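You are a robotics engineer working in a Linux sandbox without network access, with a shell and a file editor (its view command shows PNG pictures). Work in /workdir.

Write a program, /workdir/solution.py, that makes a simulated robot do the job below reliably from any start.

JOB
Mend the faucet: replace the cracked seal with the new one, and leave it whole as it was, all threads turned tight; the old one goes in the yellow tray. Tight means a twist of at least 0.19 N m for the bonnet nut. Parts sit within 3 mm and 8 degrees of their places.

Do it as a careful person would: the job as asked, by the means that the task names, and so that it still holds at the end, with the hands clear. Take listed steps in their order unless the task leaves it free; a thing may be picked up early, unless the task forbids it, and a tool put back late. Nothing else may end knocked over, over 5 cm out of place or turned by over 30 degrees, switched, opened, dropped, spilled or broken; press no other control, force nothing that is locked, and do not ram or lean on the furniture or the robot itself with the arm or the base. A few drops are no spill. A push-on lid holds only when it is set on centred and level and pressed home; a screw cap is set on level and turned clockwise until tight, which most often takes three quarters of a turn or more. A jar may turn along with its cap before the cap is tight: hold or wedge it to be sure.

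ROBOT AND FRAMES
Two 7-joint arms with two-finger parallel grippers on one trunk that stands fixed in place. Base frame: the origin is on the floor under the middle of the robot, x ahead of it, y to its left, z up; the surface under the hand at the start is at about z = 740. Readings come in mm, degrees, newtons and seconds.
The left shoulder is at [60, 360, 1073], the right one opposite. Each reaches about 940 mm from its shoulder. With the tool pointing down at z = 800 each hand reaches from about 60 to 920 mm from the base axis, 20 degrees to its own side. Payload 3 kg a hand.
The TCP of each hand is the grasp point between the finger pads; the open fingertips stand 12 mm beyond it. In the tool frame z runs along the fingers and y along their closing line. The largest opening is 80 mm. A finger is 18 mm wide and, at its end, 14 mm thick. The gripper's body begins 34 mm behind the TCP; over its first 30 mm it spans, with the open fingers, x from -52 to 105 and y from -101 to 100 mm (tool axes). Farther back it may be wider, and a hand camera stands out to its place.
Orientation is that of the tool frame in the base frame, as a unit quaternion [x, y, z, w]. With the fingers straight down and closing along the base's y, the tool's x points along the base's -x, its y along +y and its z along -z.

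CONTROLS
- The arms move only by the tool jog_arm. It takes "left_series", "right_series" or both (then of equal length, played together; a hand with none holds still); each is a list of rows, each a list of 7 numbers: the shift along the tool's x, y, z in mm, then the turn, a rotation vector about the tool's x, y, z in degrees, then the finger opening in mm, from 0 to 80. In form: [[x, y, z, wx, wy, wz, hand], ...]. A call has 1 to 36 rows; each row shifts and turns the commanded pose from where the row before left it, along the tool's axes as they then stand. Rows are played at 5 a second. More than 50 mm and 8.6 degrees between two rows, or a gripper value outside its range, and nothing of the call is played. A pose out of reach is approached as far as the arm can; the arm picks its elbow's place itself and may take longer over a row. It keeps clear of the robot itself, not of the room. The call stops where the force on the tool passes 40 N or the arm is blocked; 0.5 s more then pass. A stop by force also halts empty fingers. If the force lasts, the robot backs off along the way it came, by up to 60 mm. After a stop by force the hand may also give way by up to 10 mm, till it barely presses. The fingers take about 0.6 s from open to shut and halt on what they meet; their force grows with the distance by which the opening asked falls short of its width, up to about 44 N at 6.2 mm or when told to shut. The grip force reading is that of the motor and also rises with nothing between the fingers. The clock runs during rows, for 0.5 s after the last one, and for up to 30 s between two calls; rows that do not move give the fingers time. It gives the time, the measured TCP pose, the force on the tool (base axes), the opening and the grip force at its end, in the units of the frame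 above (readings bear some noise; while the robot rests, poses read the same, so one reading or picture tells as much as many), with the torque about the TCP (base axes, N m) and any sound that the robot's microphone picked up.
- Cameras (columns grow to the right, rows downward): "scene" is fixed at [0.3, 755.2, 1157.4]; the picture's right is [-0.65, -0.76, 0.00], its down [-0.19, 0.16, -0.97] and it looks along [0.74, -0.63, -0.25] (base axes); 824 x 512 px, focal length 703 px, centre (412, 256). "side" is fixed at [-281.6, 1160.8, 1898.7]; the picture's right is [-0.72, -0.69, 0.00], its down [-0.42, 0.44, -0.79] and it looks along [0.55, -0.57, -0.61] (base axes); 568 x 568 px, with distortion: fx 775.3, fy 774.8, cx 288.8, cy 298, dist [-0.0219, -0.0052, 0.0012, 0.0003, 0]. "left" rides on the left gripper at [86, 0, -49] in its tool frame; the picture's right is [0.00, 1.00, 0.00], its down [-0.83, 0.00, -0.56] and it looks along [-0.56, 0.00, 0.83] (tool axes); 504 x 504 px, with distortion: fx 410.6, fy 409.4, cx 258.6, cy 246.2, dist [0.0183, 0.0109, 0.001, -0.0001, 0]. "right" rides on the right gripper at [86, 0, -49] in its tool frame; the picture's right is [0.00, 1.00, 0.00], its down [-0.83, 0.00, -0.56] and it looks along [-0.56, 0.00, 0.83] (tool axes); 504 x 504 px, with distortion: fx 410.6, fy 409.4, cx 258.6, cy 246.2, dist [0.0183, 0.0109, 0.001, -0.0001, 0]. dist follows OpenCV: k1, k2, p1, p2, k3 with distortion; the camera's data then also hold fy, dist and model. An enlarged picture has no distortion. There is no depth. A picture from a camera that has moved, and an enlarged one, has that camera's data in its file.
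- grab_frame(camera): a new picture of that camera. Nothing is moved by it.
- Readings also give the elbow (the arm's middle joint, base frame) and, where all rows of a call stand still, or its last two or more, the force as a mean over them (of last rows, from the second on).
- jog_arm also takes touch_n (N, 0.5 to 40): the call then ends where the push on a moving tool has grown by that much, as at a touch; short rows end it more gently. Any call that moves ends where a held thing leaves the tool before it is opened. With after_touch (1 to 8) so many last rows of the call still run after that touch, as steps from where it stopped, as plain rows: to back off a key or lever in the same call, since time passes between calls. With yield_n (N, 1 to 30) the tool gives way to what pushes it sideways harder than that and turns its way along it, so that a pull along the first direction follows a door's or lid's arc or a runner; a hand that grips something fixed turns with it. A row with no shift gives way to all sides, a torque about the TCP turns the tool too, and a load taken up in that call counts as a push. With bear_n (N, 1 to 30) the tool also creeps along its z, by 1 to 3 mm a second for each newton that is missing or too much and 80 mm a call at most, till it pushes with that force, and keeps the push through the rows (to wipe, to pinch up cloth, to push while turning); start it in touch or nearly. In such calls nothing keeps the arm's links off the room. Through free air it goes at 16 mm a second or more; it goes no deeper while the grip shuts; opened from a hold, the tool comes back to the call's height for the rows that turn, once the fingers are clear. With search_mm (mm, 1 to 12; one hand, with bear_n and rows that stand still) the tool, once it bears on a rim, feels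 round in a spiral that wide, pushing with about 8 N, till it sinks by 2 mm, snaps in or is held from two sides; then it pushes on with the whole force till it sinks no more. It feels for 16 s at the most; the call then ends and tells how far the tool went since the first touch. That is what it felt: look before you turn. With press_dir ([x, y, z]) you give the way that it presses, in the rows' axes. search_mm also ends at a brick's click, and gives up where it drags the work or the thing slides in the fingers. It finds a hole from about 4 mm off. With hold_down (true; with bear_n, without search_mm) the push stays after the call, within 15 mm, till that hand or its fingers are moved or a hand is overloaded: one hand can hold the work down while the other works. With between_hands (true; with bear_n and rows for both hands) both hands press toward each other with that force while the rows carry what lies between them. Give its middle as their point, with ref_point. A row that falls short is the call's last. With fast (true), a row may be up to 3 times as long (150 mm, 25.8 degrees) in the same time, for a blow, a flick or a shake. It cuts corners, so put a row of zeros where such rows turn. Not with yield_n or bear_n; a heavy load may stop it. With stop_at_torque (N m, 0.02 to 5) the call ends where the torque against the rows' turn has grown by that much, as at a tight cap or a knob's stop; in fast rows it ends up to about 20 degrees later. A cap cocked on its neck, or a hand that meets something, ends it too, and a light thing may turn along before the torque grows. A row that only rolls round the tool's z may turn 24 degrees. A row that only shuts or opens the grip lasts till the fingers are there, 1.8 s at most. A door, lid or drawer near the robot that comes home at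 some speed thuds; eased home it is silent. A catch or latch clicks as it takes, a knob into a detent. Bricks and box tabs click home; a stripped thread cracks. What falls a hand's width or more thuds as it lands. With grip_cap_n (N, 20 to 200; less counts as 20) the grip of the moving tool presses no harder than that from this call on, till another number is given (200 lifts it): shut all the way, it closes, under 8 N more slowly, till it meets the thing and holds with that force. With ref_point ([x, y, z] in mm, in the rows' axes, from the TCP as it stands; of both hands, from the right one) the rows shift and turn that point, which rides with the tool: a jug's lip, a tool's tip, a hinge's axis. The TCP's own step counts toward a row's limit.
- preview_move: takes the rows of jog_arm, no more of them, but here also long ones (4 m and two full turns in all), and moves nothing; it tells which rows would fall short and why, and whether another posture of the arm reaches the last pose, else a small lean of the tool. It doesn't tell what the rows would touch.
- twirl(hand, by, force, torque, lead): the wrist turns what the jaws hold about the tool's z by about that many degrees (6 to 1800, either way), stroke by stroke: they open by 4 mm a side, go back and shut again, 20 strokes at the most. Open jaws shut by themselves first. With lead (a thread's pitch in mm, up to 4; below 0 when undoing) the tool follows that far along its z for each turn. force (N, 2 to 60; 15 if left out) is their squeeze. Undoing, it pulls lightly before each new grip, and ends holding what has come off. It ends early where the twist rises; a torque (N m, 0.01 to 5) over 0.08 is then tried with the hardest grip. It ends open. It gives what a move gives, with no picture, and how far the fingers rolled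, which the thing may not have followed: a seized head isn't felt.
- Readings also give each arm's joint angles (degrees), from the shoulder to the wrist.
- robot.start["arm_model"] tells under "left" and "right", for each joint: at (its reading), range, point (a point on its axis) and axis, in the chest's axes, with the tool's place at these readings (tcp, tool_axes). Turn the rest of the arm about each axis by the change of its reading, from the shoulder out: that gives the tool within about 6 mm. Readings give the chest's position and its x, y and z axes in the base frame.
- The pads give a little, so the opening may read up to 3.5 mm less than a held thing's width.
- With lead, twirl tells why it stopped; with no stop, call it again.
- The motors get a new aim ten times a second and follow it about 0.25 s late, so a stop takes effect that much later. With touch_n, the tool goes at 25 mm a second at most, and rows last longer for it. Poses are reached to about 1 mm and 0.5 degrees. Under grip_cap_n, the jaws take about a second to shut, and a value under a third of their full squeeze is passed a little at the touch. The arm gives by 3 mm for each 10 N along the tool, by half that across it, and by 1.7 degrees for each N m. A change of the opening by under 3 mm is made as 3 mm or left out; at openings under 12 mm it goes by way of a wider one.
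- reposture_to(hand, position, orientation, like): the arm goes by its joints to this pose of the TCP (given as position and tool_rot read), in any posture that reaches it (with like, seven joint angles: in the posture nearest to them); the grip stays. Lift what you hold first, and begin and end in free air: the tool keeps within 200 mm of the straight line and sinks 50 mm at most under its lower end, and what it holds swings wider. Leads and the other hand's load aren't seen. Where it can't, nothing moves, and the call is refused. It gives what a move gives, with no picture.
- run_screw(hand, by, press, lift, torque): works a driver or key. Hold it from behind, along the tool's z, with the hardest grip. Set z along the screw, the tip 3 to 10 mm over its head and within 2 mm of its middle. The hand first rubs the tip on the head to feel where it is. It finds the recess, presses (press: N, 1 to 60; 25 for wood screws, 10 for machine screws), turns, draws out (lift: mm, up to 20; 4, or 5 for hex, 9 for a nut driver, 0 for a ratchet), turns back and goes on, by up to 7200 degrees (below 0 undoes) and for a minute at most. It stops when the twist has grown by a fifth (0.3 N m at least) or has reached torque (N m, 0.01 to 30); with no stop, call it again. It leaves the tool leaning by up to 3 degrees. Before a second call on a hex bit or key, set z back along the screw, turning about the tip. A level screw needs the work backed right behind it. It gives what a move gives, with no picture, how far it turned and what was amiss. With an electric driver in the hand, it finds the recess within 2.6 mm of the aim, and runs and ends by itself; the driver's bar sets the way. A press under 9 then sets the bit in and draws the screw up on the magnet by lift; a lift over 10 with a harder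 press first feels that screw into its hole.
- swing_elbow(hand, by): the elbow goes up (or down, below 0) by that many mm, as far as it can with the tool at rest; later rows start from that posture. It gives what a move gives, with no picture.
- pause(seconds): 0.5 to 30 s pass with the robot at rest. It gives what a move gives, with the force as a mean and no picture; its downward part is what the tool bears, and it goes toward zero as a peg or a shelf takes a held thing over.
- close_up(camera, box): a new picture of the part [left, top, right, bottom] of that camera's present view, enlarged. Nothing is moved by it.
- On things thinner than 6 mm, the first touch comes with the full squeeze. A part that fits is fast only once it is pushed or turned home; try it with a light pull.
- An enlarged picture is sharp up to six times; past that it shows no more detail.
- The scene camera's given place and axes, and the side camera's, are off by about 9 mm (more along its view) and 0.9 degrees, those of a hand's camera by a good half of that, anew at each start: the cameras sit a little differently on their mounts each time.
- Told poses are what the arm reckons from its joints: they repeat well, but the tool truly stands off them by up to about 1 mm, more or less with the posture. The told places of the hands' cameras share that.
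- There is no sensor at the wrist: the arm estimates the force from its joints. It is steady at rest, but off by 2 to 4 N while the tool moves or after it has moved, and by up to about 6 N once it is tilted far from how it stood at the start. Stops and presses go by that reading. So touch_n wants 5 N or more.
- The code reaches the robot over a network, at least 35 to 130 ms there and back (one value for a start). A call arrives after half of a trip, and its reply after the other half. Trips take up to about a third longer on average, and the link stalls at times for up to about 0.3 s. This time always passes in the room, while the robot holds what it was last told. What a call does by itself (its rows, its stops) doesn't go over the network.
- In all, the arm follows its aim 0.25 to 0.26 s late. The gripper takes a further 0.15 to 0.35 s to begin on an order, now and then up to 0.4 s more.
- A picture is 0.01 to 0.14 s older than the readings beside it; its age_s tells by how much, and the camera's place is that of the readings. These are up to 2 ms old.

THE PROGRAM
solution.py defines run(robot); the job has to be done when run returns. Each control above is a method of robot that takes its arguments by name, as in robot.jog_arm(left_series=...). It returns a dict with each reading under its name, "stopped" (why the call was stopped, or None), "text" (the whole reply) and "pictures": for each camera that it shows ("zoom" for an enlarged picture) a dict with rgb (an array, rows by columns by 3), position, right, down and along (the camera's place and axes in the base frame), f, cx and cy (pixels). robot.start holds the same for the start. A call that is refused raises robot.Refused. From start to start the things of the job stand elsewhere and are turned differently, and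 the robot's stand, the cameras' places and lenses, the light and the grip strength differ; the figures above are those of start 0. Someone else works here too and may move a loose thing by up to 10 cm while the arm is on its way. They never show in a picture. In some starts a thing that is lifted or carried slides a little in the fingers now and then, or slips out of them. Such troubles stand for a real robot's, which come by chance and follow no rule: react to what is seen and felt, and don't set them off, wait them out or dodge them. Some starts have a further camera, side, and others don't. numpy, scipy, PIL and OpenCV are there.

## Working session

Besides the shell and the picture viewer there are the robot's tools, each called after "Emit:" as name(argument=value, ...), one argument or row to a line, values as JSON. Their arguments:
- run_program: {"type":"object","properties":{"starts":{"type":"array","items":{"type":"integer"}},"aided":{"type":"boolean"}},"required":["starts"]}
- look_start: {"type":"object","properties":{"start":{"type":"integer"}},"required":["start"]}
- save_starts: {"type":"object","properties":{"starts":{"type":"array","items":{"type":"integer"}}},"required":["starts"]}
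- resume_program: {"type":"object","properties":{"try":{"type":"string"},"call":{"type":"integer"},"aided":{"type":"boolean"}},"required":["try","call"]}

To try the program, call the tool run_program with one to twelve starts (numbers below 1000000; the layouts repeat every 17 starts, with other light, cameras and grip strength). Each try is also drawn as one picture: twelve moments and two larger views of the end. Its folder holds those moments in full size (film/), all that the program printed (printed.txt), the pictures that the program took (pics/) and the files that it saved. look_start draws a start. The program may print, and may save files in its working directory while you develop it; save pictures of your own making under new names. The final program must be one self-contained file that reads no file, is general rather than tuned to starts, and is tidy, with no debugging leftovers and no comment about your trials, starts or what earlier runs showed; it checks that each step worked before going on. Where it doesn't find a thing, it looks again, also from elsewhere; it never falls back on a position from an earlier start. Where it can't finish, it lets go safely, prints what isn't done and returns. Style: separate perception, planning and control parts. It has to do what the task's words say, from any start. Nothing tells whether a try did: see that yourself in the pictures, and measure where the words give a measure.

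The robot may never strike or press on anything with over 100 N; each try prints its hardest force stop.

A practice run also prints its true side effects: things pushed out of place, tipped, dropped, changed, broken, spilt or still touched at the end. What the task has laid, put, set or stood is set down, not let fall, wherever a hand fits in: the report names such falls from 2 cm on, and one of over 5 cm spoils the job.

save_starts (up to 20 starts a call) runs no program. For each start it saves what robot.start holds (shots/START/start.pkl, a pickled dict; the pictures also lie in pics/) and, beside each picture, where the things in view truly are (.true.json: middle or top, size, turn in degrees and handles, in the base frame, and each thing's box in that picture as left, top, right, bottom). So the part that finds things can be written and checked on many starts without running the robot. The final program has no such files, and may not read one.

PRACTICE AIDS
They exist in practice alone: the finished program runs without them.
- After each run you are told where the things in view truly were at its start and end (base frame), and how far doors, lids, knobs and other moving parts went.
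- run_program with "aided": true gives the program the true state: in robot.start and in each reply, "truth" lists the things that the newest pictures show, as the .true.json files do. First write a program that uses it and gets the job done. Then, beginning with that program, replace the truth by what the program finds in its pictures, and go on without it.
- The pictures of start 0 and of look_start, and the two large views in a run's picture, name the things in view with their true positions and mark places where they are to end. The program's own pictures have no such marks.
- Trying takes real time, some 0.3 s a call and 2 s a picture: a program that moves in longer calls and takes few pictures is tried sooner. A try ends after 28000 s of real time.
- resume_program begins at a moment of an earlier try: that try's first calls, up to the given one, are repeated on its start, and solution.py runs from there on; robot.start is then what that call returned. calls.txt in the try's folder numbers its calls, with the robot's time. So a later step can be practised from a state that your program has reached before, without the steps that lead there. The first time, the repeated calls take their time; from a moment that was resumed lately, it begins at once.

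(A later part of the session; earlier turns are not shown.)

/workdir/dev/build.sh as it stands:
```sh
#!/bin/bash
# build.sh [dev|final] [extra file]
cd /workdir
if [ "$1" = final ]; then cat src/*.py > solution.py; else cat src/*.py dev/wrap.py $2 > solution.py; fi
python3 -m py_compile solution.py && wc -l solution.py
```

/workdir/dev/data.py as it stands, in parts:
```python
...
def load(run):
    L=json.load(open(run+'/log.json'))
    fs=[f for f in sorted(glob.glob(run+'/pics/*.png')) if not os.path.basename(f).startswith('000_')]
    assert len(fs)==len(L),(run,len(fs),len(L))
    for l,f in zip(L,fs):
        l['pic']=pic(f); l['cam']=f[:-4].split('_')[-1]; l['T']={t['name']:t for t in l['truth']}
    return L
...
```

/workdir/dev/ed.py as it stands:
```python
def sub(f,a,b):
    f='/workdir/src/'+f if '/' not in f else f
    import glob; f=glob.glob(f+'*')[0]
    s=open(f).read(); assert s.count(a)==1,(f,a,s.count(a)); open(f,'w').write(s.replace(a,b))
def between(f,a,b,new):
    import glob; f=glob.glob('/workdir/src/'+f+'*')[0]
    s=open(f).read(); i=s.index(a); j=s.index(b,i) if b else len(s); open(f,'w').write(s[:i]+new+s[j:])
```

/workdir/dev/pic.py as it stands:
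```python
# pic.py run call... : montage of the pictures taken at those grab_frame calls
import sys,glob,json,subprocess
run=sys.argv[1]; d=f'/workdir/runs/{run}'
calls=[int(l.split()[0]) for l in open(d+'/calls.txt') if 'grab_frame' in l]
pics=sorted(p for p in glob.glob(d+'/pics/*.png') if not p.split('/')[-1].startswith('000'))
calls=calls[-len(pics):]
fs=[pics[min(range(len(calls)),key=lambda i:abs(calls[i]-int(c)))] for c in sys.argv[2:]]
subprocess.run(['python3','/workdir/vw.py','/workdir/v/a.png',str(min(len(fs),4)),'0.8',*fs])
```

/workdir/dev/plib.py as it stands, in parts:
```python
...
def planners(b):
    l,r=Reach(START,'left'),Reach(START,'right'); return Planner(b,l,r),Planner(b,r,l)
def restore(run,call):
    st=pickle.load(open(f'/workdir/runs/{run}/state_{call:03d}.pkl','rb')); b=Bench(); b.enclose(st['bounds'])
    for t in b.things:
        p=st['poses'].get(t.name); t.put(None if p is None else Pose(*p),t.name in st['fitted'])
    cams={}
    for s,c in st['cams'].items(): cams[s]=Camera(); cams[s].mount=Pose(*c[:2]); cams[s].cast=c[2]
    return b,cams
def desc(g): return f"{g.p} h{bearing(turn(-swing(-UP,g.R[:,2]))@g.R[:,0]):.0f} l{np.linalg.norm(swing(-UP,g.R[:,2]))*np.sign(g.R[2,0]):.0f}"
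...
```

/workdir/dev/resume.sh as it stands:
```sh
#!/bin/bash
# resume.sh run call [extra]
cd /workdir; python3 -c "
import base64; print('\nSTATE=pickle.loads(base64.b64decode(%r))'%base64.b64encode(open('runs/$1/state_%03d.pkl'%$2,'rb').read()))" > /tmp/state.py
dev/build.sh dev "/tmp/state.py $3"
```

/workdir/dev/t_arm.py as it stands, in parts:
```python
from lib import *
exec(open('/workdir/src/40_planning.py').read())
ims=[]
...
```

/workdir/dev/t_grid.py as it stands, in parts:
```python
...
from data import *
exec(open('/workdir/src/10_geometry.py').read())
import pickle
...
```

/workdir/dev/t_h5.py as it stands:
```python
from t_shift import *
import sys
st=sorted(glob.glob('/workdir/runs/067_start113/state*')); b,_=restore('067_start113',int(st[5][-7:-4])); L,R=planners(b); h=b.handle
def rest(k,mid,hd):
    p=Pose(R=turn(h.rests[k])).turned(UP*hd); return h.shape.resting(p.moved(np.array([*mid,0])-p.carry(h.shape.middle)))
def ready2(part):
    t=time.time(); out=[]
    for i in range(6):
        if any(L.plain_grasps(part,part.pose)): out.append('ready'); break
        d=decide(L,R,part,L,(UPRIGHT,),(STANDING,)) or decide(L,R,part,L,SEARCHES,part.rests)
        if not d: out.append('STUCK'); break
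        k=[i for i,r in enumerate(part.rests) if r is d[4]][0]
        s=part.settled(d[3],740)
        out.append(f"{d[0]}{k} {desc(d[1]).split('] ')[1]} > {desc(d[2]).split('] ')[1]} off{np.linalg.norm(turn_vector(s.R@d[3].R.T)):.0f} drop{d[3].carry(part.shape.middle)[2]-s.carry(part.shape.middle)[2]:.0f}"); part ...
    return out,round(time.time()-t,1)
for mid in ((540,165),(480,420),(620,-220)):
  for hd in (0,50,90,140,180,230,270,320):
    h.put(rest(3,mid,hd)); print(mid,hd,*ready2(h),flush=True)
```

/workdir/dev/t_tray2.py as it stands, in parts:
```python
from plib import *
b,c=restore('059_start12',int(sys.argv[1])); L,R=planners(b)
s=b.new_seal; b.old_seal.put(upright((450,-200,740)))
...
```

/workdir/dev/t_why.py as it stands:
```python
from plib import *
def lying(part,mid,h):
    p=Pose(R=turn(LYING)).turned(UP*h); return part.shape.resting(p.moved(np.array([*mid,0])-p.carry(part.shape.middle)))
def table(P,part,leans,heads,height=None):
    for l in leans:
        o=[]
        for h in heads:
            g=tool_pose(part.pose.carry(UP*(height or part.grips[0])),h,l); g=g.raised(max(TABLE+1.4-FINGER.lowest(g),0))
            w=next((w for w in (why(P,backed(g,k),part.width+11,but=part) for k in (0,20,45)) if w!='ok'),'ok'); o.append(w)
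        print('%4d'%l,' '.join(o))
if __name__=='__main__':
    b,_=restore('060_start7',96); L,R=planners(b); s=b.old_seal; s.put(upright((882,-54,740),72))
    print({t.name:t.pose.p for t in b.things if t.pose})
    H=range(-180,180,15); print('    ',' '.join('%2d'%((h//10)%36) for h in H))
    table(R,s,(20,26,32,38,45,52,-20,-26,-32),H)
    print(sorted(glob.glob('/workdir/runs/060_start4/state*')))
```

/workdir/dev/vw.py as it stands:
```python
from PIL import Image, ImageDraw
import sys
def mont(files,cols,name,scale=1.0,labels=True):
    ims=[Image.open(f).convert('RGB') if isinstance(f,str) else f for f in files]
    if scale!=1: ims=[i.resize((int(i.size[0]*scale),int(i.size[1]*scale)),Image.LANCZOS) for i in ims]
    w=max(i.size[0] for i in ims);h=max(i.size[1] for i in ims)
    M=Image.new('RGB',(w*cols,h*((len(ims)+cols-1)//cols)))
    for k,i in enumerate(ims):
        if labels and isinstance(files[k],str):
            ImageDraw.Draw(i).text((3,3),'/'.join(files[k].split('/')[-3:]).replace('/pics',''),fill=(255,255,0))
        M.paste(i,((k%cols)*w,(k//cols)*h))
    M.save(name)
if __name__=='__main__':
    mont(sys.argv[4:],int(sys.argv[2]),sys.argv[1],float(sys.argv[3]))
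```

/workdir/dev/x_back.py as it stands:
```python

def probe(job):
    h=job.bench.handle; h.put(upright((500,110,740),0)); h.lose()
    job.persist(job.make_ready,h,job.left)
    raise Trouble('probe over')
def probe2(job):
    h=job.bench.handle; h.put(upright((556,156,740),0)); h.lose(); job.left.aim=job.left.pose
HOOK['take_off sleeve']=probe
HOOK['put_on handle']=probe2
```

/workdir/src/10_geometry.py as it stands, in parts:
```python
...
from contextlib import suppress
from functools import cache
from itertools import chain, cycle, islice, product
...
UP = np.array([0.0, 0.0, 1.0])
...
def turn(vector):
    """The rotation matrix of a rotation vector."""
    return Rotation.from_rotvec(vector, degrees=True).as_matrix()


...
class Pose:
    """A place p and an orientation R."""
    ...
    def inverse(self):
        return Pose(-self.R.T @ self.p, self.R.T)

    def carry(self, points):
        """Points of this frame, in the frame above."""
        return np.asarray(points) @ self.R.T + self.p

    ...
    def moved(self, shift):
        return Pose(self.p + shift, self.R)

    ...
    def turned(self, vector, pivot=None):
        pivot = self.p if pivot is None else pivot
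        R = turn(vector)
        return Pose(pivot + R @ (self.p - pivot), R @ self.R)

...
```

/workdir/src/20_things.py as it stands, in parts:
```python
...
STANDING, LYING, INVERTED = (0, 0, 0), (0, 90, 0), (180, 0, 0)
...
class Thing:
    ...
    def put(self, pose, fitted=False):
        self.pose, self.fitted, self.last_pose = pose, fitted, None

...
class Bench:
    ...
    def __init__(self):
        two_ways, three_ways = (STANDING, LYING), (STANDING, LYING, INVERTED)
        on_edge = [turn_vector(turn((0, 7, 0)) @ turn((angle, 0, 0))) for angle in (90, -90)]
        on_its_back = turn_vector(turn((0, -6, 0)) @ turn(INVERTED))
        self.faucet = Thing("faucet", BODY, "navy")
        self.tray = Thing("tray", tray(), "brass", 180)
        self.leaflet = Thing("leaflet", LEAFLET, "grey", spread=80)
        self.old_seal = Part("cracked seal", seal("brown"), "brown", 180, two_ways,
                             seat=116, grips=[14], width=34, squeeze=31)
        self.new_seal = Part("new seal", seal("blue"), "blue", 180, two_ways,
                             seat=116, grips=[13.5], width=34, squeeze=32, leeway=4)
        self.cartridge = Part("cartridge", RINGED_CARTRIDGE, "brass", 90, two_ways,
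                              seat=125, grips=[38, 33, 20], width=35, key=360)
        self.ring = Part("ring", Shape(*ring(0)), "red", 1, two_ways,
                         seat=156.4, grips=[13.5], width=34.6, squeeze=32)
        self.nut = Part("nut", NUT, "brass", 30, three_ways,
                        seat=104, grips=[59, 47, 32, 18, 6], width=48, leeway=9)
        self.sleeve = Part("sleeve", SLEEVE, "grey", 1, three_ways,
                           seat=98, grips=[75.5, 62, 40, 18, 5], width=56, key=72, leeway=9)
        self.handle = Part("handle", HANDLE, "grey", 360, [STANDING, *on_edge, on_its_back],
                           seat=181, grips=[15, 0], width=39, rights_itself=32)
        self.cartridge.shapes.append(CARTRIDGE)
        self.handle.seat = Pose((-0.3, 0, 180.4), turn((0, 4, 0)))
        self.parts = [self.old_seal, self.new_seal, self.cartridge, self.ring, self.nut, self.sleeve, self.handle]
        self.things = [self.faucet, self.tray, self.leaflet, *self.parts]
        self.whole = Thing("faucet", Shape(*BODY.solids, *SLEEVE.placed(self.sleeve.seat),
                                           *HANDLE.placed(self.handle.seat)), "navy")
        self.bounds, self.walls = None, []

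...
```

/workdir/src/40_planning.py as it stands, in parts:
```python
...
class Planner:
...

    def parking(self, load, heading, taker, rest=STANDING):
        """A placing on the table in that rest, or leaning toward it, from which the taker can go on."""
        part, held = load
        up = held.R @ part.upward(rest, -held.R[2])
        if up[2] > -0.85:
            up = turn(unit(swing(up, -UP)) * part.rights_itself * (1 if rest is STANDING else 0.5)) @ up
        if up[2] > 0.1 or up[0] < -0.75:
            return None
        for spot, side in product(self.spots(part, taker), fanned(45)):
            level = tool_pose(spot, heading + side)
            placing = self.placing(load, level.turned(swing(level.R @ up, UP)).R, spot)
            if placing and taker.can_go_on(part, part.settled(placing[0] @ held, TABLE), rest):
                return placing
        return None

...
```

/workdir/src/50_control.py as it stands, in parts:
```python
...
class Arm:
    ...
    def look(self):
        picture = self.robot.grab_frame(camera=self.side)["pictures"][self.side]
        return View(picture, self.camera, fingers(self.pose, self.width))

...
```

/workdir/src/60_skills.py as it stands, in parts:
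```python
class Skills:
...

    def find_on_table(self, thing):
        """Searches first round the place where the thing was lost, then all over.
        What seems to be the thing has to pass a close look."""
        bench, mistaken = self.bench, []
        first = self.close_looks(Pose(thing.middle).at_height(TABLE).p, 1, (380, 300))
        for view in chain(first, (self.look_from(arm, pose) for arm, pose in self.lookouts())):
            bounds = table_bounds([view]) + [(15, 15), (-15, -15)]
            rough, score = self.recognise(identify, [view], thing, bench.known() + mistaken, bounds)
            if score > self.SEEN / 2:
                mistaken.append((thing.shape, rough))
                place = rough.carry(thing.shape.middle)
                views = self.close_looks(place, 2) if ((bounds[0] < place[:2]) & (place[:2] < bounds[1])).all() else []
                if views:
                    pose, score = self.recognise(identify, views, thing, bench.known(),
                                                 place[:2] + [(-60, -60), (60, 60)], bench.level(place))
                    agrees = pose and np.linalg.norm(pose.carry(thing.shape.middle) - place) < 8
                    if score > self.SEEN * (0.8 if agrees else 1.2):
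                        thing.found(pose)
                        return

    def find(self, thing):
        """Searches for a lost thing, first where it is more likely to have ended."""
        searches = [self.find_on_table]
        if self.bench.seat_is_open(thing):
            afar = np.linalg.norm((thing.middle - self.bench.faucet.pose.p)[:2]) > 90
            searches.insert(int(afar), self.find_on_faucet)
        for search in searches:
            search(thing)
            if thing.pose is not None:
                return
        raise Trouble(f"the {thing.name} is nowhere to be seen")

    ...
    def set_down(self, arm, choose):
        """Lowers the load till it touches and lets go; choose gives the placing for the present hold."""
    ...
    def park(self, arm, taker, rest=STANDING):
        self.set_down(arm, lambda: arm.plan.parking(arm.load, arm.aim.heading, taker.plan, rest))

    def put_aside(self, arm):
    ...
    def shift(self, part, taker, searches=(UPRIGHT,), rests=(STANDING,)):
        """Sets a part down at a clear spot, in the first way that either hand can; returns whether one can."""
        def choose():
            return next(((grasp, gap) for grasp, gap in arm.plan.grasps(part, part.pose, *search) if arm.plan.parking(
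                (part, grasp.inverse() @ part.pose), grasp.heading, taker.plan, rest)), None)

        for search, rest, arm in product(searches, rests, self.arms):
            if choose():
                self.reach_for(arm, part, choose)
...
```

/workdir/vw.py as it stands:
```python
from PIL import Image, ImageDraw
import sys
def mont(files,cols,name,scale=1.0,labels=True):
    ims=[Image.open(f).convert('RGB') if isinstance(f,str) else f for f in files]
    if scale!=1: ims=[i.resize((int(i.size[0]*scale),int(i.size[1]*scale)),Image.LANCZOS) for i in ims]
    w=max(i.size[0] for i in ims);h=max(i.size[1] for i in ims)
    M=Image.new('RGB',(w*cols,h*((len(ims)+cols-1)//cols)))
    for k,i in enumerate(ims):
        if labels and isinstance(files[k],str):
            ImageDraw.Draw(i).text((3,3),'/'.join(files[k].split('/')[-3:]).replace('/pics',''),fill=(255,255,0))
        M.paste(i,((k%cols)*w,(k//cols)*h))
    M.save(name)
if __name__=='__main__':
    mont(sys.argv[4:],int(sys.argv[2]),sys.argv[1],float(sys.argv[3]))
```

```bash
cd /workdir; cut -c1-150 runs/071_start12/printed.txt | head -120; tail -5 runs/071_start12/printed.txt | cut -c1-200
```

```text
STEP take_off sleeve c0 t106 cpu1
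STEP make_ready handle left c0 t106 cpu1
  2 id handle s0.55 (461.3 110.5 768.9) h12 t173.9 E(-0.5 -0.5 1.1) 4s
  6 id handle s0.39 (462.5 109.9 765.6) h13 t173.2 E(1.5 0.8 0.6) 8s
  8 trk handle s0.59 (462.1 109.7 767.8) h13 t175.4 E(0.5 1.1 1.7)
  10 trk handle s0.59 (461.8 109.6 768.0) h13 t175.2 E(0.3 1.1 2.1)
  12 feel l (5.6 -24.8 24.4)>(0.2 -0.5 -0.5) h103 l45 w61.0
  14 feel l (0.2 -0.6 -16.3)>(-0.6 0.1 0.3) h103 l45 w39.8
  15 held handle s0.68 (460.5 111.0 783.9) h14 t173.8 E(-0.0 1.5 0.5) mv(-0.5 0.8 -0.9)
  17 held handle s0.68 (500.7 77.0 789.6) h16 t106.3 E(0.9 2.2 0.1) tilt110 mv(-0.3 -0.1 0.0)
  19 feel l (-0.3 0.1 14.8)>(0.5 -0.3 4.8) h103 l25 w39.7 touch
  23 trk handle s-0.00 (501.8 81.5 760.8) h12 t92.5 E(0.5 1.5 0.6) tilt90
Trying again: the handle is not where it should be
  25 id handle s0.36 (502.1 80.2 759.1) h13 t90.4 E(1.0 0.5 -0.4)
  29 id handle s0.29 (502.5 79.9 758.7) h13 t88.7 E(1.4 0.2 -0.5) 7s
  33 trk handle s0.48 (499.8 80.9 759.8) h12 t89.7 E(-1.5 0.9 0.2)
  35 trk handle s0.51 (500.0 80.7 760.0) h12 t90.0 E(-1.2 0.6 0.4)
  37 feel r (-0.7 0.3 34.8)>(-0.2 -0.1 -0.1) h282 l0 w61.0
  39 feel r (-0.2 -0.1 -15.9)>(-0.6 0.1 0.6) h282 l0 w39.0
  40 held handle s0.78 (498.5 80.4 777.0) h13 t90.7 E(-0.7 0.7 1.0) mv(-1.1 -0.5 0.3)
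Trying again: there is no place for the handle
  42 held handle s0.78 (498.5 80.4 776.9) h13 t90.8 E(-0.7 0.7 0.9) mv(-0.0 -0.0 0.0)
  44 feel r (0.0 0.1 37.6)>(0.3 -0.4 8.0) h327 l1 w39.0 touch
  51 id handle s0.39 (509.3 -9.9 759.8) h58 t91.7 E(1.4 0.9 -0.4)
  55 id handle s0.28 (508.6 -9.5 759.9) h58 t88.0 E(0.9 1.1 0.2) 5s
  57 trk handle s0.42 (507.6 -8.9 760.1) h58 t89.7 E(-0.1 1.7 0.6)
  59 trk handle s0.43 (507.5 -9.1 760.1) h57 t89.7 E(-0.1 1.5 0.7)
  61 feel l (0.4 0.2 35.5)>(0.3 -0.0 -0.4) h-32 l0 w60.7
  63 feel l (0.6 0.1 -16.3)>(0.4 -0.1 -0.1) h-32 l0 w39.0
  64 held handle s0.78 (508.1 -8.7 776.4) h58 t90.2 E(0.4 1.9 0.5) mv(0.5 0.5 0.0)
   STOPPED 66 stopped in row 14 (left hand): the held thing left the tool; the comma
Trying again: the part slipped out of the fingers
  72 id handle s0.51 (475.8 52.1 769.2) h-57 t178.4 E(-1.6 5.3 1.2) tilt174 3s
  76 id handle s0.35 (477.9 49.5 766.2) h-57 t173.6 E(0.7 1.3 1.2) 8s
  78 trk handle s0.48 (479.0 50.0 764.2) h-57 t173.6 E(2.9 2.4 -0.8)
  80 trk handle s0.49 (479.6 50.4 763.7) h-57 t173.8 E(3.6 3.1 -1.4)
  82 feel l (-10.0 -6.5 33.3)>(0.1 -1.1 2.0) h213 l20 w61.0
  84 feel l (0.5 -1.3 -13.3)>(-0.2 0.4 -0.1) h213 l20 w39.9
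  85 held handle s0.54 (479.5 52.1 777.5) h-57 t174.6 E(4.2 2.7 -1.1) mv(0.3 0.2 -0.2)
  87 held handle s0.45 (570.8 108.4 789.0) h172 t105.7 E(0.6 0.2 -7.5) mv(-0.0 1.4 -0.4)
  90 held handle s0.54 (528.0 108.1 789.9) h-47 t105.7 E(1.0 1.2 -5.8) mv(0.5 1.1 0.3)
  92 feel l (0.3 0.5 14.8)>(0.3 0.2 0.2) h219 l55 w39.9
  96 trk handle s0.37 (534.5 107.3 758.2) h-51 t89.3 E(1.1 0.1 -0.6)
  98 trk handle s0.52 (535.8 108.0 760.3) h-52 t89.8 E(1.8 0.7 0.7)
  100 trk handle s0.49 (535.9 108.2 760.2) h-52 t89.8 E(1.9 1.0 0.6)
  102 feel l (-0.1 0.2 34.9)>(0.3 0.5 0.2) h218 l0 w60.9
  104 feel l (-0.2 0.2 -15.7)>(-0.2 0.0 0.1) h218 l0 w39.0
  105 held handle s0.75 (534.9 108.1 777.2) h-52 t91.0 E(0.8 0.8 1.5) mv(-0.5 0.4 1.1)
Trying again: there is no place for the handle
  107 held handle s0.76 (534.8 108.0 777.1) h-52 t91.1 E(0.7 0.8 1.4) mv(0.0 0.1 0.1)
  110 feel l (0.0 0.1 36.3)>(0.4 -1.3 7.9) h-52 l1 w39.0 touch
  115 id handle s0.26 (501.4 62.5 760.0) h39 t91.2 E(1.5 1.1 -0.3)
  119 id handle s0.16 (501.4 62.6 759.2) h39 t90.0 E(1.5 1.0 -0.8) 5s
  123 id handle s0.00 none
  127 id handle s0.00 none
  129 id handle s0.00 none
  131 id handle s0.00 none
  133 id handle s0.00 none
  135 id handle s0.02 (767.6 8.3 760.2) h9 t90.5 E(260.9 -38.2 0.1)
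  137 id handle s0.00 none
  139 id handle s0.00 none
  141 id handle s0.00 none
  143 id handle s0.00 none
  145 id handle s0.00 none
  147 id handle s0.00 none
  149 id handle s0.00 none
  153 id handle s0.09 (496.0 466.4 766.3) h174 t174.2 E(-80.5 400.6 -3.0) tilt90
  155 id handle s0.00 none
  159 id handle s0.00 none
  161 id handle s0.00 none
  163 id handle s0.00 none
  167 id handle s0.00 none
  171 id handle s0.01 (485.8 -438.0 740.0) h66 t0.0 E(-38.2 -475.1 3.0) tilt90
  173 id handle s0.00 none
  175 id handle s0.00 none
  179 id handle s0.03 (675.6 -31.4 759.6) h56 t88.8 E(171.5 -81.6 0.2)
  183 id handle s0.00 none
  185 id handle s0.00 none
  187 id handle s0.29 (267.1 -10.8 767.7) h-92 t171.6 E(-275.6 -117.8 -2.9) tilt90 5s
  191 id handle s0.12 (143.0 -102.3 757.4) h97 t99.3 E(-382.5 -134.5 -1.3) tilt90 11s
  193 id handle s0.00 none
  197 stk handle s0.00 (718.7 19.3 917.6) h91 t4.9 E(180.3 -13.5 178.3) tilt90 off(-0.9 2.3 -2.9) 5s
Trying again: the handle is nowhere to be seen
  199 id handle s0.27 (501.4 62.4 759.7) h39 t92.0 E(1.5 1.1 -0.4) tilt90
  203 id handle s0.17 (501.6 62.6 759.4) h39 t88.3 E(1.8 1.2 -0.1) 6s
  207 id handle s0.00 none
  211 id handle s0.00 none
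  213 id handle s0.00 none
  215 id handle s0.00 none
  217 id handle s0.00 none
  219 id handle s0.00 none
  221 id handle s0.00 none
  223 id handle s0.00 none
  225 id handle s0.00 none
  227 id handle s0.05 (257.4 -297.5 760.7) h174 t90.9 E(-318.9 -381.8 0.1) 3s
  229 id handle s0.00 none
  231 id handle s0.06 (694.4 70.3 762.2) h-13 t94.7 E(194.0 9.7 0.2) tilt90
  233 id handle s0.00 none
  237 id handle s0.06 (501.8 458.6 740.1) h-133 t0.0 E(-61.9 362.3 3.0) tilt90
  239 id handle s0.00 none
  243 id handle s0.00 none
  245 id handle s0.00 none
  247 id handle s0.00 none
  251 id handle s0.00 none
  255 id handle s0.02 (482.6 -449.5 740.0) h70 t0.0 E(-44.0 -485.6 3.0) tilt90
  257 id handle s0.00 none
  259 id handle s0.00 none
  263 id handle s0.06 (675.9 -33.0 766.1) h-154 t173.4 E(103.4 -120.4 -3.0) tilt90
  267 id handle s0.00 none
  269 id handle s0.00 none
  271 id handle s0.28 (268.9 -10.6 767.2) h-93 t175.6 E(-272.4 -117.9 -2.9) tilt90 5s
  275 id handle s0.13 (156.0 -173.6 762.2) h107 t99.1 E(-376.3 -204.3 1.6) tilt90 10s
  277 id handle s0.00 none
  281 stk handle s0.00 (719.5 19.9 917.5) h90 t2.3 E(180.8 -13.4 179.3) tilt90 off(-0.3 1.5 -2.9) 5s
Trying again: the handle is nowhere to be seen
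  283 id handle s0.26 (501.5 62.0 759.8) h39 t91.3 E(1.6 0.8 -0.1)
  287 id handle s0.17 (501.3 62.3 758.9) h39 t90.4 E(1.4 1.2 -0.2) 5s
  291 id handle s0.00 none
  295 id handle s0.00 none
  297 id handle s0.00 none
  613 id handle s0.16 (252.8 -116.6 757.2) h100 t92.7 E(-275.0 -148.1 -2.0) tilt90 8s
  617 stk handle s0.00 (717.6 23.3 917.5) h90 t5.3 E(179.8 -11.7 182.6) tilt90 off(3.0 3.4 -2.7) 5s
Stopped: the handle is nowhere to be seen. Not done: take off the sleeve, take off the nut, take off the cartridge, lay the cracked seal in the tray, put on the new seal, put on the cartridge, put on 
END calls 619 t1462 cpu352 elbow-399.0
                                                                                                                                                                                                        
```

```bash
cd /workdir; python3 dev/drops.py 50 | cut -c1-170; python3 dev/pic.py 071_start12 23 115 117 119
```

```text
054_start5 put_on nut | from [-132 -163   16] row 12 -> id [ -64 -109   23] 90.4 OK
054_start5 put_on handle | from [-190  100   15] row 6 -> id [-230   89    0] 0.0 OK
054_start8 discard cracked seal | from [  1   0 132] row 9 -> id [-51 -14   0] 0.0 FAILED
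060_start12 take_off sleeve | from [  0   0 114] row 13 -> id [-68 396  25] 88.1 OK
060_start12 put_on sleeve | from [-70 394  44] row 10 -> id [-106  320   28] 89.8 OK
060_start4 put_on new seal | from [  0   0 132] row 2 -> ? OK
061_start4 put_on new seal | from [  25 -170   35] row 2 -> ? OK
061_start8 discard cracked seal | from [  0   0 132] row 21 -> id [-307  227    0] 0.0 OK
061_start8 put_on sleeve | from [-210  105   17] row 4 -> id [-210  105    0] 0.0 OK
066_start18 take_off handle | from [  0   0 198] row 1 -> id [92 69 28] 176.8 FAILED
066_start35 put_on handle | from [-160    4   16] row 8 -> id [-110  -19    0] 0.2 OK
067_start103 discard cracked seal | from [  1   0 132] row 9 -> id [-59 -88   0] 0.0 OK
067_start104 put_on handle | from [-181   11   15] row 5 -> id [-182    7    0] 0.1 OK
067_start105 take_off nut | from [  0  -1 132] row 15 -> id [-241  -53   24] 89.9 OK
067_start105 put_on sleeve | from [-130  220   16] row 5 -> id [-131  219    0] 0.0 OK
067_start106 put_on nut | from [-131  288   16] row 5 -> id [-101  269   23] 90.0 FAILED
067_start107 discard cracked seal | from [ -39 -209   25] row 2 -> ? OK
067_start108 put_on new seal | from [-154 -225   16] row 8 -> id [ -90 -133    0] 0.0 OK
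067_start108 put_on new seal | from [-154 -225   16] row 2 -> stk [  0   0 116] 0.1 OK
067_start109 take_off nut | from [  0   0 127] row 11 -> id [-110  -87   24] 89.3 OK
067_start109 discard cracked seal | from [-250 -106   25] row 9 -> id [-250 -106    0] 0.0 OK
067_start109 put_on new seal | from [-249 -106   17] row 4 -> id [-219  -94    0] 0.0 OK
067_start111 take_off sleeve | from [  0   0 114] row 15 -> id [-91 232  26] 86.7 OK
067_start111 put_on new seal | from [ 171 -112   34] row 2 -> ? OK
067_start111 put_on new seal | from [ -1   0 140] row 2 -> id [ -40 -189    0] 0.0 OK
067_start111 put_on new seal | from [ -39 -189   25] row 2 -> id [ -40 -189    0] 0.0 OK
067_start111 put_on sleeve | from [-251  201   16] row 7 -> id [-283  202   27] 88.3 OK
067_start111 put_on sleeve | from [-250  201   16] row 6 -> id [-244  210   28] 90.3 OK
069_start117 put_on sleeve | from [-220  154   16] row 4 -> id [-237  150   29] 90.1 OK
069_start118 put_on nut | from [-160 -134   16] row 4 -> id [-154 -145   23] 90.9 OK
30 drops in 54
```

View /workdir/v/a.png

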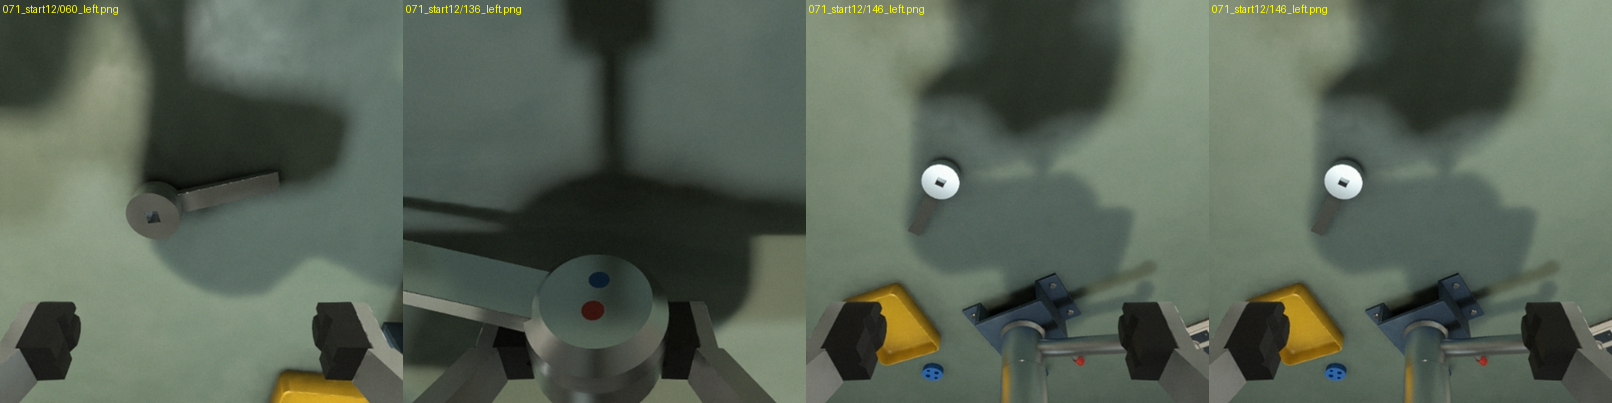

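```bash
cd /workdir; cat dev/pic.py; ls runs/071_start12/pics | grep png | sed -n '1,75p' | tr '\n' ' '; python3 -c "
import json; L=json.load(open('runs/071_start12/log.json')); print([l['call'] for l in L][:50])"; cat dev/data.py
```

```text
# pic.py run call... : montage of the pictures taken at those grab_frame calls
import sys,glob,json,subprocess
run=sys.argv[1]; d=f'/workdir/runs/{run}'
calls=[int(l.split()[0]) for l in open(d+'/calls.txt') if 'grab_frame' in l]
pics=sorted(p for p in glob.glob(d+'/pics/*.png') if not p.split('/')[-1].startswith('000'))
calls=calls[-len(pics):]
fs=[pics[min(range(len(calls)),key=lambda i:abs(calls[i]-int(c)))] for c in sys.argv[2:]]
subprocess.run(['python3','/workdir/vw.py','/workdir/v/a.png',str(min(len(fs),4)),'0.8',*fs])
060_left.png 063_left.png 066_left.png 068_left.png 071_left.png 073_left.png 079_left.png 081_left.png 088_left.png 091_left.png 093_left.png 095_left.png 100_right.png 103_right.png 108_right.png 110_right.png 121_left.png 123_left.png 126_left.png 128_left.png 130_left.png 136_left.png 146_left.png 148_left.png 150_left.png 153_left.png 155_left.png 160_left.png 163_left.png 166_left.png 173_left.png 175_left.png 177_left.png 182_left.png 184_left.png 193_left.png 196_left.png 198_left.png 202_right.png 206_left.png 209_left.png 211_left.png 213_left.png 215_left.png 217_left.png 219_left.png 221_left.png 224_left.png 226_left.png 228_left.png 230_left.png 234_right.png 237_right.png 241_left.png 243_left.png 245_left.png 250_right.png 254_left.png 256_left.png 258_left.png 263_right.png 267_left.png 269_left.png 271_left.png 274_left.png 276_left.png 278_left.png 280_left.png 282_left.png 285_left.png 287_left.png 289_left.png 293_right.png 297_left.png 299_left.png [2, 4, 6, 8, 10, 15, 17, 23, 25, 27, 29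, 33, 35, 40, 42, 51, 53, 55, 57, 59, 64, 72, 74, 76, 78, 80, 85, 87, 90, 96, 98, 100, 105, 107, 115, 117, 119, 123, 127, 129, 131, 133, 135, 137, 139, 141, 143, 145, 147, 149]
"""dataset loader (dev only)"""
import json,glob,os,re
import numpy as np
from PIL import Image
def pic(png):
    d=json.load(open(png[:-4]+'.json'))
    d['rgb']=np.array(Image.open(png).convert('RGB')); d['file']=png
    return d
def load(run):
    L=json.load(open(run+'/log.json'))
    fs=[f for f in sorted(glob.glob(run+'/pics/*.png')) if not os.path.basename(f).startswith('000_')]
    assert len(fs)==len(L),(run,len(fs),len(L))
    for l,f in zip(L,fs):
        l['pic']=pic(f); l['cam']=f[:-4].split('_')[-1]; l['T']={t['name']:t for t in l['truth']}
    return L
RUNS=sorted(glob.glob('/workdir/runs/034_start*'))
```

```bash
cd /workdir/runs/071_start12/pics; python3 /workdir/vw.py /workdir/v/a.png 4 0.8 081_left.png 088_left.png 091_left.png 093_left.png 184_left.png 193_left.png 196_left.png 110_right.png
```

```text
(no output)
```

View /workdir/v/a.png

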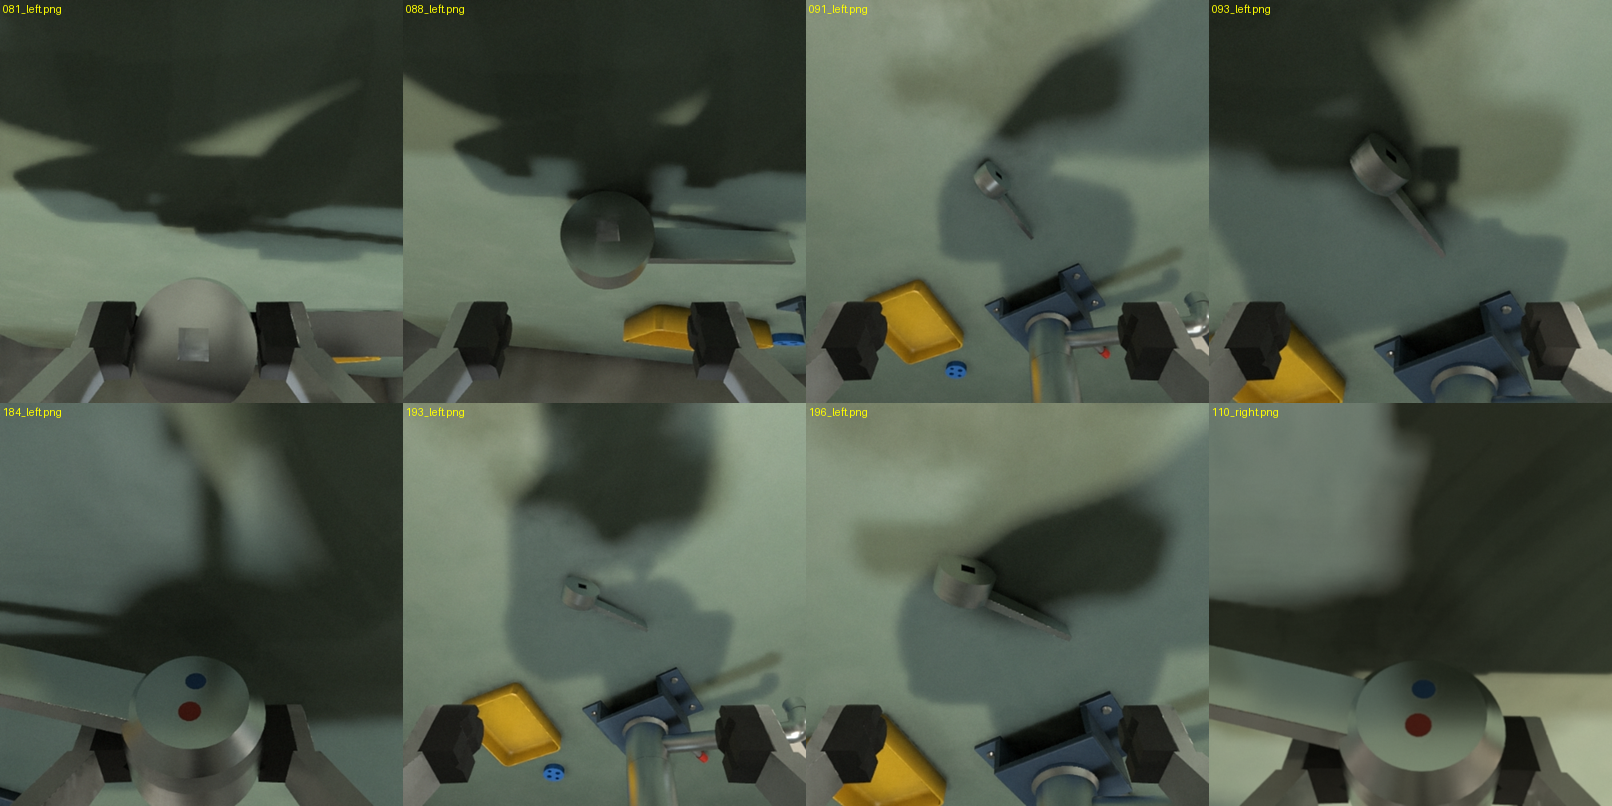

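```bash
cd /workdir/dev; cat > t_h7.py <<'EOF'
from t_shift import *
b,_=restore('059_start12',47); L,R=planners(b); h=b.handle
lg={l['call']:l for l in json.load(open('/workdir/runs/071_start12/log.json'))}
def edge(k,p,hd,tilt=None):
    q=Pose(R=turn(h.rests[k])).turned(UP*hd); return Pose(p,q.R)
for call,P,p,hd in ((40,R,(498.5,80.4,777.0),13),(105,L,(534.9,108.1,777.2),-52)):
  tool=Pose(lg[call]['p'],lg[call]['R']); h.put(None)
  for k in (1,2):
    pose=edge(k,p,hd); held=tool.inverse()@pose
    if abs(held.p[1])>3 or np.linalg.norm(held.carry(UP*15))>8: continue
    print(call,k,held.p,held.R[:,2].round(2), held.R[:,0].round(2))
    for dx,dz in product((-2,-1,0,1,2),(-2,0,2)):
        print(dx,dz,bool(P.parking((h,held.moved((dx,0,dz))),tool.heading,L)),end='; ')
    print()
    for ry in (-3,-2,-1,0,1,2,3):
        r=P.parking((h,held.turned((0,ry,0),np.zeros(3))),tool.heading,L); print(ry,r and desc(r[0]),end='; ')
    print()
    for rx in (-3,-2,-1,0,1,2,3):
        r=P.parking((h,held.turned((rx,0,0),np.zeros(3))),tool.heading,L); print(rx,r and desc(r[0]),end='; ')
    print()
EOF
python3 t_h7.py
```

```text
(no output)
```

```bash
cd /workdir/dev; sed -i 's/    if abs(held.p\[1\])>3 or np.linalg.norm(held.carry(UP\*15))>8: continue/    print(pose.heading,pose.tilt,tool.p,held.carry(UP*15))\n    if held.R[0,2]<0: continue/' t_h7.py; python3 t_h7.py
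```

```text
13.0 89.99999999999999 [499.4  80.8 776.6] [15.2  0.7 -0.4]
40 1 [ 0.2  1.  -0.4] [ 1. -0.  0.] [-0.  -1.   0.1]
-2 -2 True; -2 0 True; -2 2 True; -1 -2 True; -1 0 True; -1 2 True; 0 -2 True; 0 0 True; 0 2 True; 1 -2 True; 1 0 True; 1 2 True; 2 -2 True; 2 0 True; 2 2 True; 
-3 None; -2 None; -1 None; 0 [503.1  14.9 755.6] h-78 l58; 1 [503.1  15.  755.7] h-78 l57; 2 [503.1  15.  755.8] h-78 l56; 3 [503.1  15.  755.9] h-78 l55; 
-3 [503.   16.5 755.6] h-78 l58; -2 [503.   16.  755.6] h-78 l58; -1 [503.1  15.5 755.6] h-78 l58; 0 [503.1  14.9 755.6] h-78 l58; 1 [503.1  14.4 755.6] h-78 l58; 2 [503.2  13.9 755.6] h-78 l58; 3 [503.3  13.4 755.6] h-78 l58; 
13.0 89.99999999999997 [499.4  80.8 776.6] [-14.8   1.2  -0.4]
-52.0 89.99999999999997 [535.7 108.2 776.3] [15.7  0.4 -0.9]
105 1 [ 0.7  0.4 -0.9] [ 1.  0. -0.] [ 0.  -1.   0.1]
-2 -2 True; -2 0 True; -2 2 True; -1 -2 True; -1 0 True; -1 2 True; 0 -2 True; 0 0 True; 0 2 True; 1 -2 True; 1 0 True; 1 2 True; 2 -2 True; 2 0 True; 2 2 True; 
-3 None; -2 None; -1 None; 0 [573.6  53.  755.4] h83 l58; 1 [573.6  53.  755.5] h83 l57; 2 [573.6  53.  755.6] h83 l56; 3 [573.6  53.  755.7] h83 l55; 
-3 [573.2  51.5 755.4] h83 l58; -2 [573.3  52.  755.4] h83 l58; -1 [573.5  52.5 755.4] h83 l58; 0 [573.6  53.  755.4] h83 l58; 1 [573.7  53.5 755.4] h83 l58; 2 [573.8  54.  755.4] h83 l58; 3 [573.9  54.5 755.4] h83 l58; 
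-52.0 89.99999999999997 [535.7 108.2 776.3] [-14.3   0.4  -0.9]
```

```bash
cd /workdir/dev; python3 - <<'EOF'
from ed import *
sub('40_planning','''    def parking(self, load, heading, taker, rest=STANDING):
        """A placing on the table in that rest, or leaning toward it, from which the taker can go on."""
''','''    def parking(self, load, heading, taker, rest=STANDING, give=0):
        """A placing on the table in that rest, from which the taker can go on. To spare the tool a steep lean,
        the part is left to right itself by as much as it can, and by give degrees more."""
''')
sub('40_planning','''* part.rights_itself * (1 if rest is STANDING else 0.5)) @ up''','''* (part.rights_itself * (1 if rest is STANDING else 0.5) + give)) @ up''')
sub('60_skills','''        self.set_down(arm, lambda: arm.plan.parking(arm.load, arm.aim.heading, taker.plan, rest))
''','''        def choose():
            plan = partial(arm.plan.parking, arm.load, arm.aim.heading, taker.plan, rest)
            return plan() or plan(give=5)

        self.set_down(arm, choose)
''')
sub('10_geometry','from functools import cache','from functools import cache, partial')
sub('20_things','rights_itself=32','rights_itself=30')
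sub('60_skills','''    def find_on_table(self, thing):
        """Searches first round the place where the thing was lost, then all over.
        What seems to be the thing has to pass a close look."""
''','''    def find_on_table(self, thing, least):
        """Searches first round the place where the thing was lost, then all over. What seems to be
        the thing has to pass a close look; least is the score that will do where both looks agree."""
''')
sub('60_skills','''if score > self.SEEN * (0.8 if agrees else 1.2):''','''if score > (least if agrees else 1.2 * self.SEEN):''')
sub('60_skills','''        """Searches for a lost thing, first where it is more likely to have ended."""
        searches = [self.find_on_table]
''','''        """Searches for a lost thing, first where it is more likely to have ended. At last a fainter
        likeness will do, since chrome that mirrors the table hardly stands out from it."""
        searches = [partial(self.find_on_table, least=share * self.SEEN) for share in (0.8, 0.5)]
''')
EOF
cat ../src/*.py | awk 'length>120'; time python3 t_h5.py
```

```text
(540, 165) 0 ['L1 h90 l45 > h90 l-31 off15 drop2', 'L0 h93 l35 > h93 l-25 off30 drop11', 'ready'] 1.2
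(540, 165) 50 ['L1 h-40 l-20 > h-130 l56 off15 drop2', 'L0 h51 l35 > h6 l-25 off30 drop11', 'ready'] 1.7
(540, 165) 90 ['L1 h-0 l-20 > h90 l56 off15 drop2', 'L0 h-89 l35 > h-44 l-25 off30 drop11', 'ready'] 1.4
(540, 165) 140 ['L1 h50 l-20 > h-130 l56 off15 drop2', 'L0 h51 l35 > h6 l-25 off30 drop11', 'ready'] 1.5
(540, 165) 180 ['L1 h90 l-20 > h90 l56 off15 drop2', 'L0 h-89 l35 > h-44 l-25 off30 drop11', 'ready'] 1.3
(540, 165) 230 ['R1 h140 l-20 > h-40 l56 off15 drop2', 'L0 h141 l35 > h96 l-25 off30 drop11', 'ready'] 2.1
(540, 165) 270 ['R1 h-180 l-20 > h-45 l56 off15 drop2', 'L0 h136 l35 > h91 l-25 off30 drop11', 'ready'] 2.0
(540, 165) 320 ['L3 h-40 l0 > h5 l0 off0 drop0', 'L1 h95 l45 > h95 l-31 off15 drop2', 'L0 h98 l35 > h98 l-25 off30 drop11', 'ready'] 4.5
(480, 420) 0 ['L2 h90 l-20 > h-135 l56 off15 drop2', 'L0 h44 l35 > h44 l-25 off30 drop11', 'ready'] 2.3
(480, 420) 50 ['L3 h50 l0 > h50 l0 off0 drop0', 'L1 h-40 l-20 > h-130 l56 off15 drop2', 'L0 h51 l35 > h6 l-25 off30 drop11', 'ready'] 3.0
(480, 420) 90 ['L3 h-90 l35 > h-90 l20 off15 drop12', 'L1 h-0 l-20 > h90 l56 off15 drop2', 'L0 h-89 l35 > h-44 l-25 off30 drop11', 'ready'] 2.6
(480, 420) 140 ['L3 h140 l0 > h140 l0 off0 drop0', 'L1 h50 l-20 > h-130 l56 off15 drop2', 'L0 h51 l35 > h6 l-25 off30 drop11', 'ready'] 2.1
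(480, 420) 180 ['L1 h90 l-20 > h90 l56 off15 drop2', 'L0 h-89 l35 > h-44 l-25 off30 drop11', 'ready'] 1.1
(480, 420) 230 ['L1 h140 l-20 > h-130 l56 off15 drop2', 'L0 h51 l35 > h6 l-25 off30 drop11', 'ready'] 1.0
(480, 420) 270 ['L2 h-0 l-20 > h-135 l56 off15 drop2', 'L0 h44 l35 > h44 l-25 off30 drop11', 'ready'] 2.4
(480, 420) 320 ['L2 h50 l-20 > h-130 l56 off15 drop2', 'L0 h49 l35 > h49 l-25 off30 drop11', 'ready'] 1.9
(620, -220) 0 ['R1 h-90 l-20 > h-45 l56 off15 drop2', 'L0 h136 l35 > h91 l-25 off30 drop11', 'ready'] 1.9
(620, -220) 50 ['R1 h-40 l-20 > h-40 l56 off15 drop2', 'L0 h141 l35 > h96 l-25 off30 drop11', 'ready'] 1.4
(620, -220) 90 ['R1 h-0 l-20 > h-45 l56 off15 drop2', 'L0 h136 l35 > h91 l-25 off30 drop11', 'ready'] 1.8
(620, -220) 140 ['R1 h-130 l45 > h-175 l-31 off15 drop2', 'L0 h-172 l35 > h98 l-25 off30 drop11', 'ready'] 2.0
(620, -220) 180 ['L1 h90 l-20 > h90 l56 off15 drop2', 'L0 h-89 l35 > h-44 l-25 off30 drop11', 'ready'] 1.1
(620, -220) 230 ['L1 h140 l-20 > h-130 l56 off15 drop2', 'L0 h51 l35 > h6 l-25 off30 drop11', 'ready'] 0.8
(620, -220) 270 ['L3 h-0 l35 > h-90 l20 off15 drop2', 'L1 h90 l-20 > h90 l56 off15 drop2', 'L0 h-89 l35 > h-44 l-25 off30 drop11', 'ready'] 3.0
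(620, -220) 320 ['L1 h-130 l-20 > h-130 l56 off15 drop2', 'L0 h51 l35 > h6 l-25 off30 drop11', 'ready'] 1.3
real	0m46.263s
user	0m46.190s
sys	0m0.264s
```

```bash
cd /workdir; dev/resume.sh 059_start12 47 dev/x_back.py
```

```text
1883 solution.py
```

Emit:
resume_program(
  try="059_start12",
  call=47,
  aided=true,
)

```text
start 12: the program ran to its end; ended at 253 s after 75 calls; force stops 0; side effects: none; picture: runs/072_start12/film.png
truly, at the start (base frame, mm): new seal middle [773.0, -176.0, 744.0], turned 89.0 degrees; faucet handle middle [720.0, 57.0, 936.0], turned -90.0 degrees; trim sleeve middle [720.0, 20.0, 879.0], turned -90.0 degrees; scrap top [642.0, -156.0, 744.0], turned 174.0 degrees; yellow tray middle [642.0, -156.0, 752.0], turned 174.0 degrees
truly, at the end (base frame, mm): new seal middle [773.0, -176.0, 744.0], turned 89.0 degrees; faucet cartridge middle [720.0, 20.0, 899.0], turned -90.0 degrees; faucet handle middle [539.0, 68.0, 757.0], turned 42.0 degrees; trim sleeve middle [720.0, 20.0, 879.0], turned -90.0 degrees; scrap top [642.0, -156.0, 744.0], turned 174.0 degrees
```

```bash
cd /workdir; cut -c1-150 runs/072_start12/printed.txt | head -70; dev/resume.sh 059_start2 237 dev/x_back.py
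```

```text
STEP take_off sleeve c0 t106 cpu1
STEP make_ready handle left c0 t106 cpu1
  2 id handle s0.54 (461.2 111.0 769.2) h10 t177.9 E(-0.7 0.3 1.5) tilt174 4s
  6 id handle s0.43 (462.3 110.1 765.9) h13 t173.3 E(1.3 0.9 1.0) 8s
  8 trk handle s0.58 (461.7 109.7 768.0) h13 t173.9 E(0.5 1.1 3.0)
  10 trk handle s0.57 (461.7 109.9 768.3) h13 t173.4 E(0.7 1.5 3.6)
  12 feel l (5.0 -24.6 24.0)>(0.2 0.4 -0.4) h103 l45 w61.0
  14 feel l (0.2 0.2 -16.3)>(0.2 0.3 0.2) h103 l45 w39.7
  15 held handle s0.72 (461.2 110.5 784.2) h14 t173.2 E(-0.2 1.1 2.1) mv(-0.6 0.7 -0.7)
  17 held handle s0.60 (500.3 76.3 789.1) h16 t105.8 E(0.5 2.7 0.3) tilt110 mv(0.1 0.1 0.2)
  19 feel l (0.1 0.5 15.6)>(0.3 -0.3 5.5) h103 l26 w39.7 touch
  23 trk handle s0.13 (502.8 82.2 761.1) h13 t92.6 E(0.6 1.5 0.9) tilt90
Trying again: the handle is not where it should be
  25 id handle s0.41 (503.3 80.8 759.4) h13 t91.4 E(1.3 0.5 -0.3)
  29 id handle s0.35 (504.1 80.0 758.2) h13 t89.8 E(2.0 -0.3 -1.7) 7s
  31 trk handle s0.36 (503.1 80.5 756.8) h13 t89.5 E(1.1 0.3 -2.0)
  33 trk handle s0.36 (502.9 80.4 756.1) h14 t90.3 E(1.1 0.4 -2.4)
  35 feel l (4.2 -20.3 28.7)>(-0.5 -0.2 -0.2) h104 l35 w60.7
  37 feel l (-0.2 0.1 -16.1)>(-0.4 -0.5 0.1) h104 l35 w39.6
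  38 held handle s0.74 (502.5 80.0 776.7) h14 t91.0 E(1.2 0.9 -1.4) mv(-0.5 -0.1 4.3)
  40 held handle s0.82 (517.5 101.8 784.6) h-43 t28.7 E(0.1 -0.2 -0.8) mv(0.5 1.4 1.5)
  42 held handle s0.82 (519.1 102.7 784.4) h-43 t29.8 E(-0.5 0.5 -0.3) mv(-0.1 0.1 -0.4)
  44 feel l (0.1 0.2 15.1)>(0.7 0.7 4.3) h59 l25 w39.6 touch
  48 trk handle s0.04 (525.7 93.7 739.5) h-45 t0.2 E(28.2 12.2 0.5)
Trying again: the handle is not where it should be
  52 id handle s0.69 (525.4 92.9 740.1) h-93 t0.0 E(0.7 0.9 1.0) 4s
  56 id handle s0.66 (525.5 93.3 739.7) h-93 t0.0 E(0.9 1.3 0.7) 7s
  58 trk handle s0.57 (525.3 93.5 739.8) h-92 t0.0 E(0.7 1.5 0.7)
  60 trk handle s0.58 (525.3 93.5 739.7) h-92 t0.1 E(0.7 1.5 0.6)
  62 feel l (-0.3 0.2 35.4)>(0.1 -0.2 0.3) h88 l0 w60.6
  64 feel l (0.2 -0.4 -15.7)>(0.3 0.5 0.7) h88 l0 w39.4
  65 held handle s0.79 (525.0 94.2 755.8) h-93 t0.1 E(0.4 1.2 -0.2) mv(-0.5 0.1 -0.2)
  67 held handle s0.77 (566.8 95.0 765.5) h-138 t0.2 E(1.1 1.6 -0.7) mv(-0.0 0.3 0.4)
  69 feel l (-0.4 0.3 14.9)>(0.0 -0.9 4.5) h43 l0 w39.4 touch
  73 trk handle s0.76 (566.8 94.0 739.6) h-138 t0.0 E(1.1 1.8 0.6)
Stopped: probe over. Not done: take off the sleeve, take off the nut, take off the cartridge, lay the cracked seal in the tray, put on the new seal, p
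END calls 75 t252 cpu46 elbow-338.9
                                                                                                                                                      
1883 solution.py
```

Emit:
resume_program(
  try="059_start2",
  call=263,
  aided=true,
)

```text
start 2: the program ran to its end; ended at 898 s after 88 calls; force stops 0; side effects: none; picture: runs/073_start2/film.png
truly, at the start (base frame, mm): new seal middle [646.0, -20.0, 744.0], turned 36.0 degrees; faucet handle middle [720.0, 157.0, 936.0], turned -90.0 degrees; trim sleeve middle [720.0, 120.0, 879.0], turned -90.0 degrees; scrap top [757.0, -102.0, 744.0], turned -171.0 degrees; yellow tray middle [757.0, -102.0, 752.0], turned -171.0 degrees
truly, at the end (base frame, mm): new seal middle [720.0, 120.0, 860.0], turned 90.0 degrees; faucet handle middle [719.0, 157.0, 936.0], turned -88.0 degrees; trim sleeve middle [720.0, 120.0, 879.0], turned -89.0 degrees; cracked seal middle [731.0, -105.0, 748.0], turned -175.0 degrees; scrap top [755.0, -102.0, 744.0], turned -171.0 degrees
```

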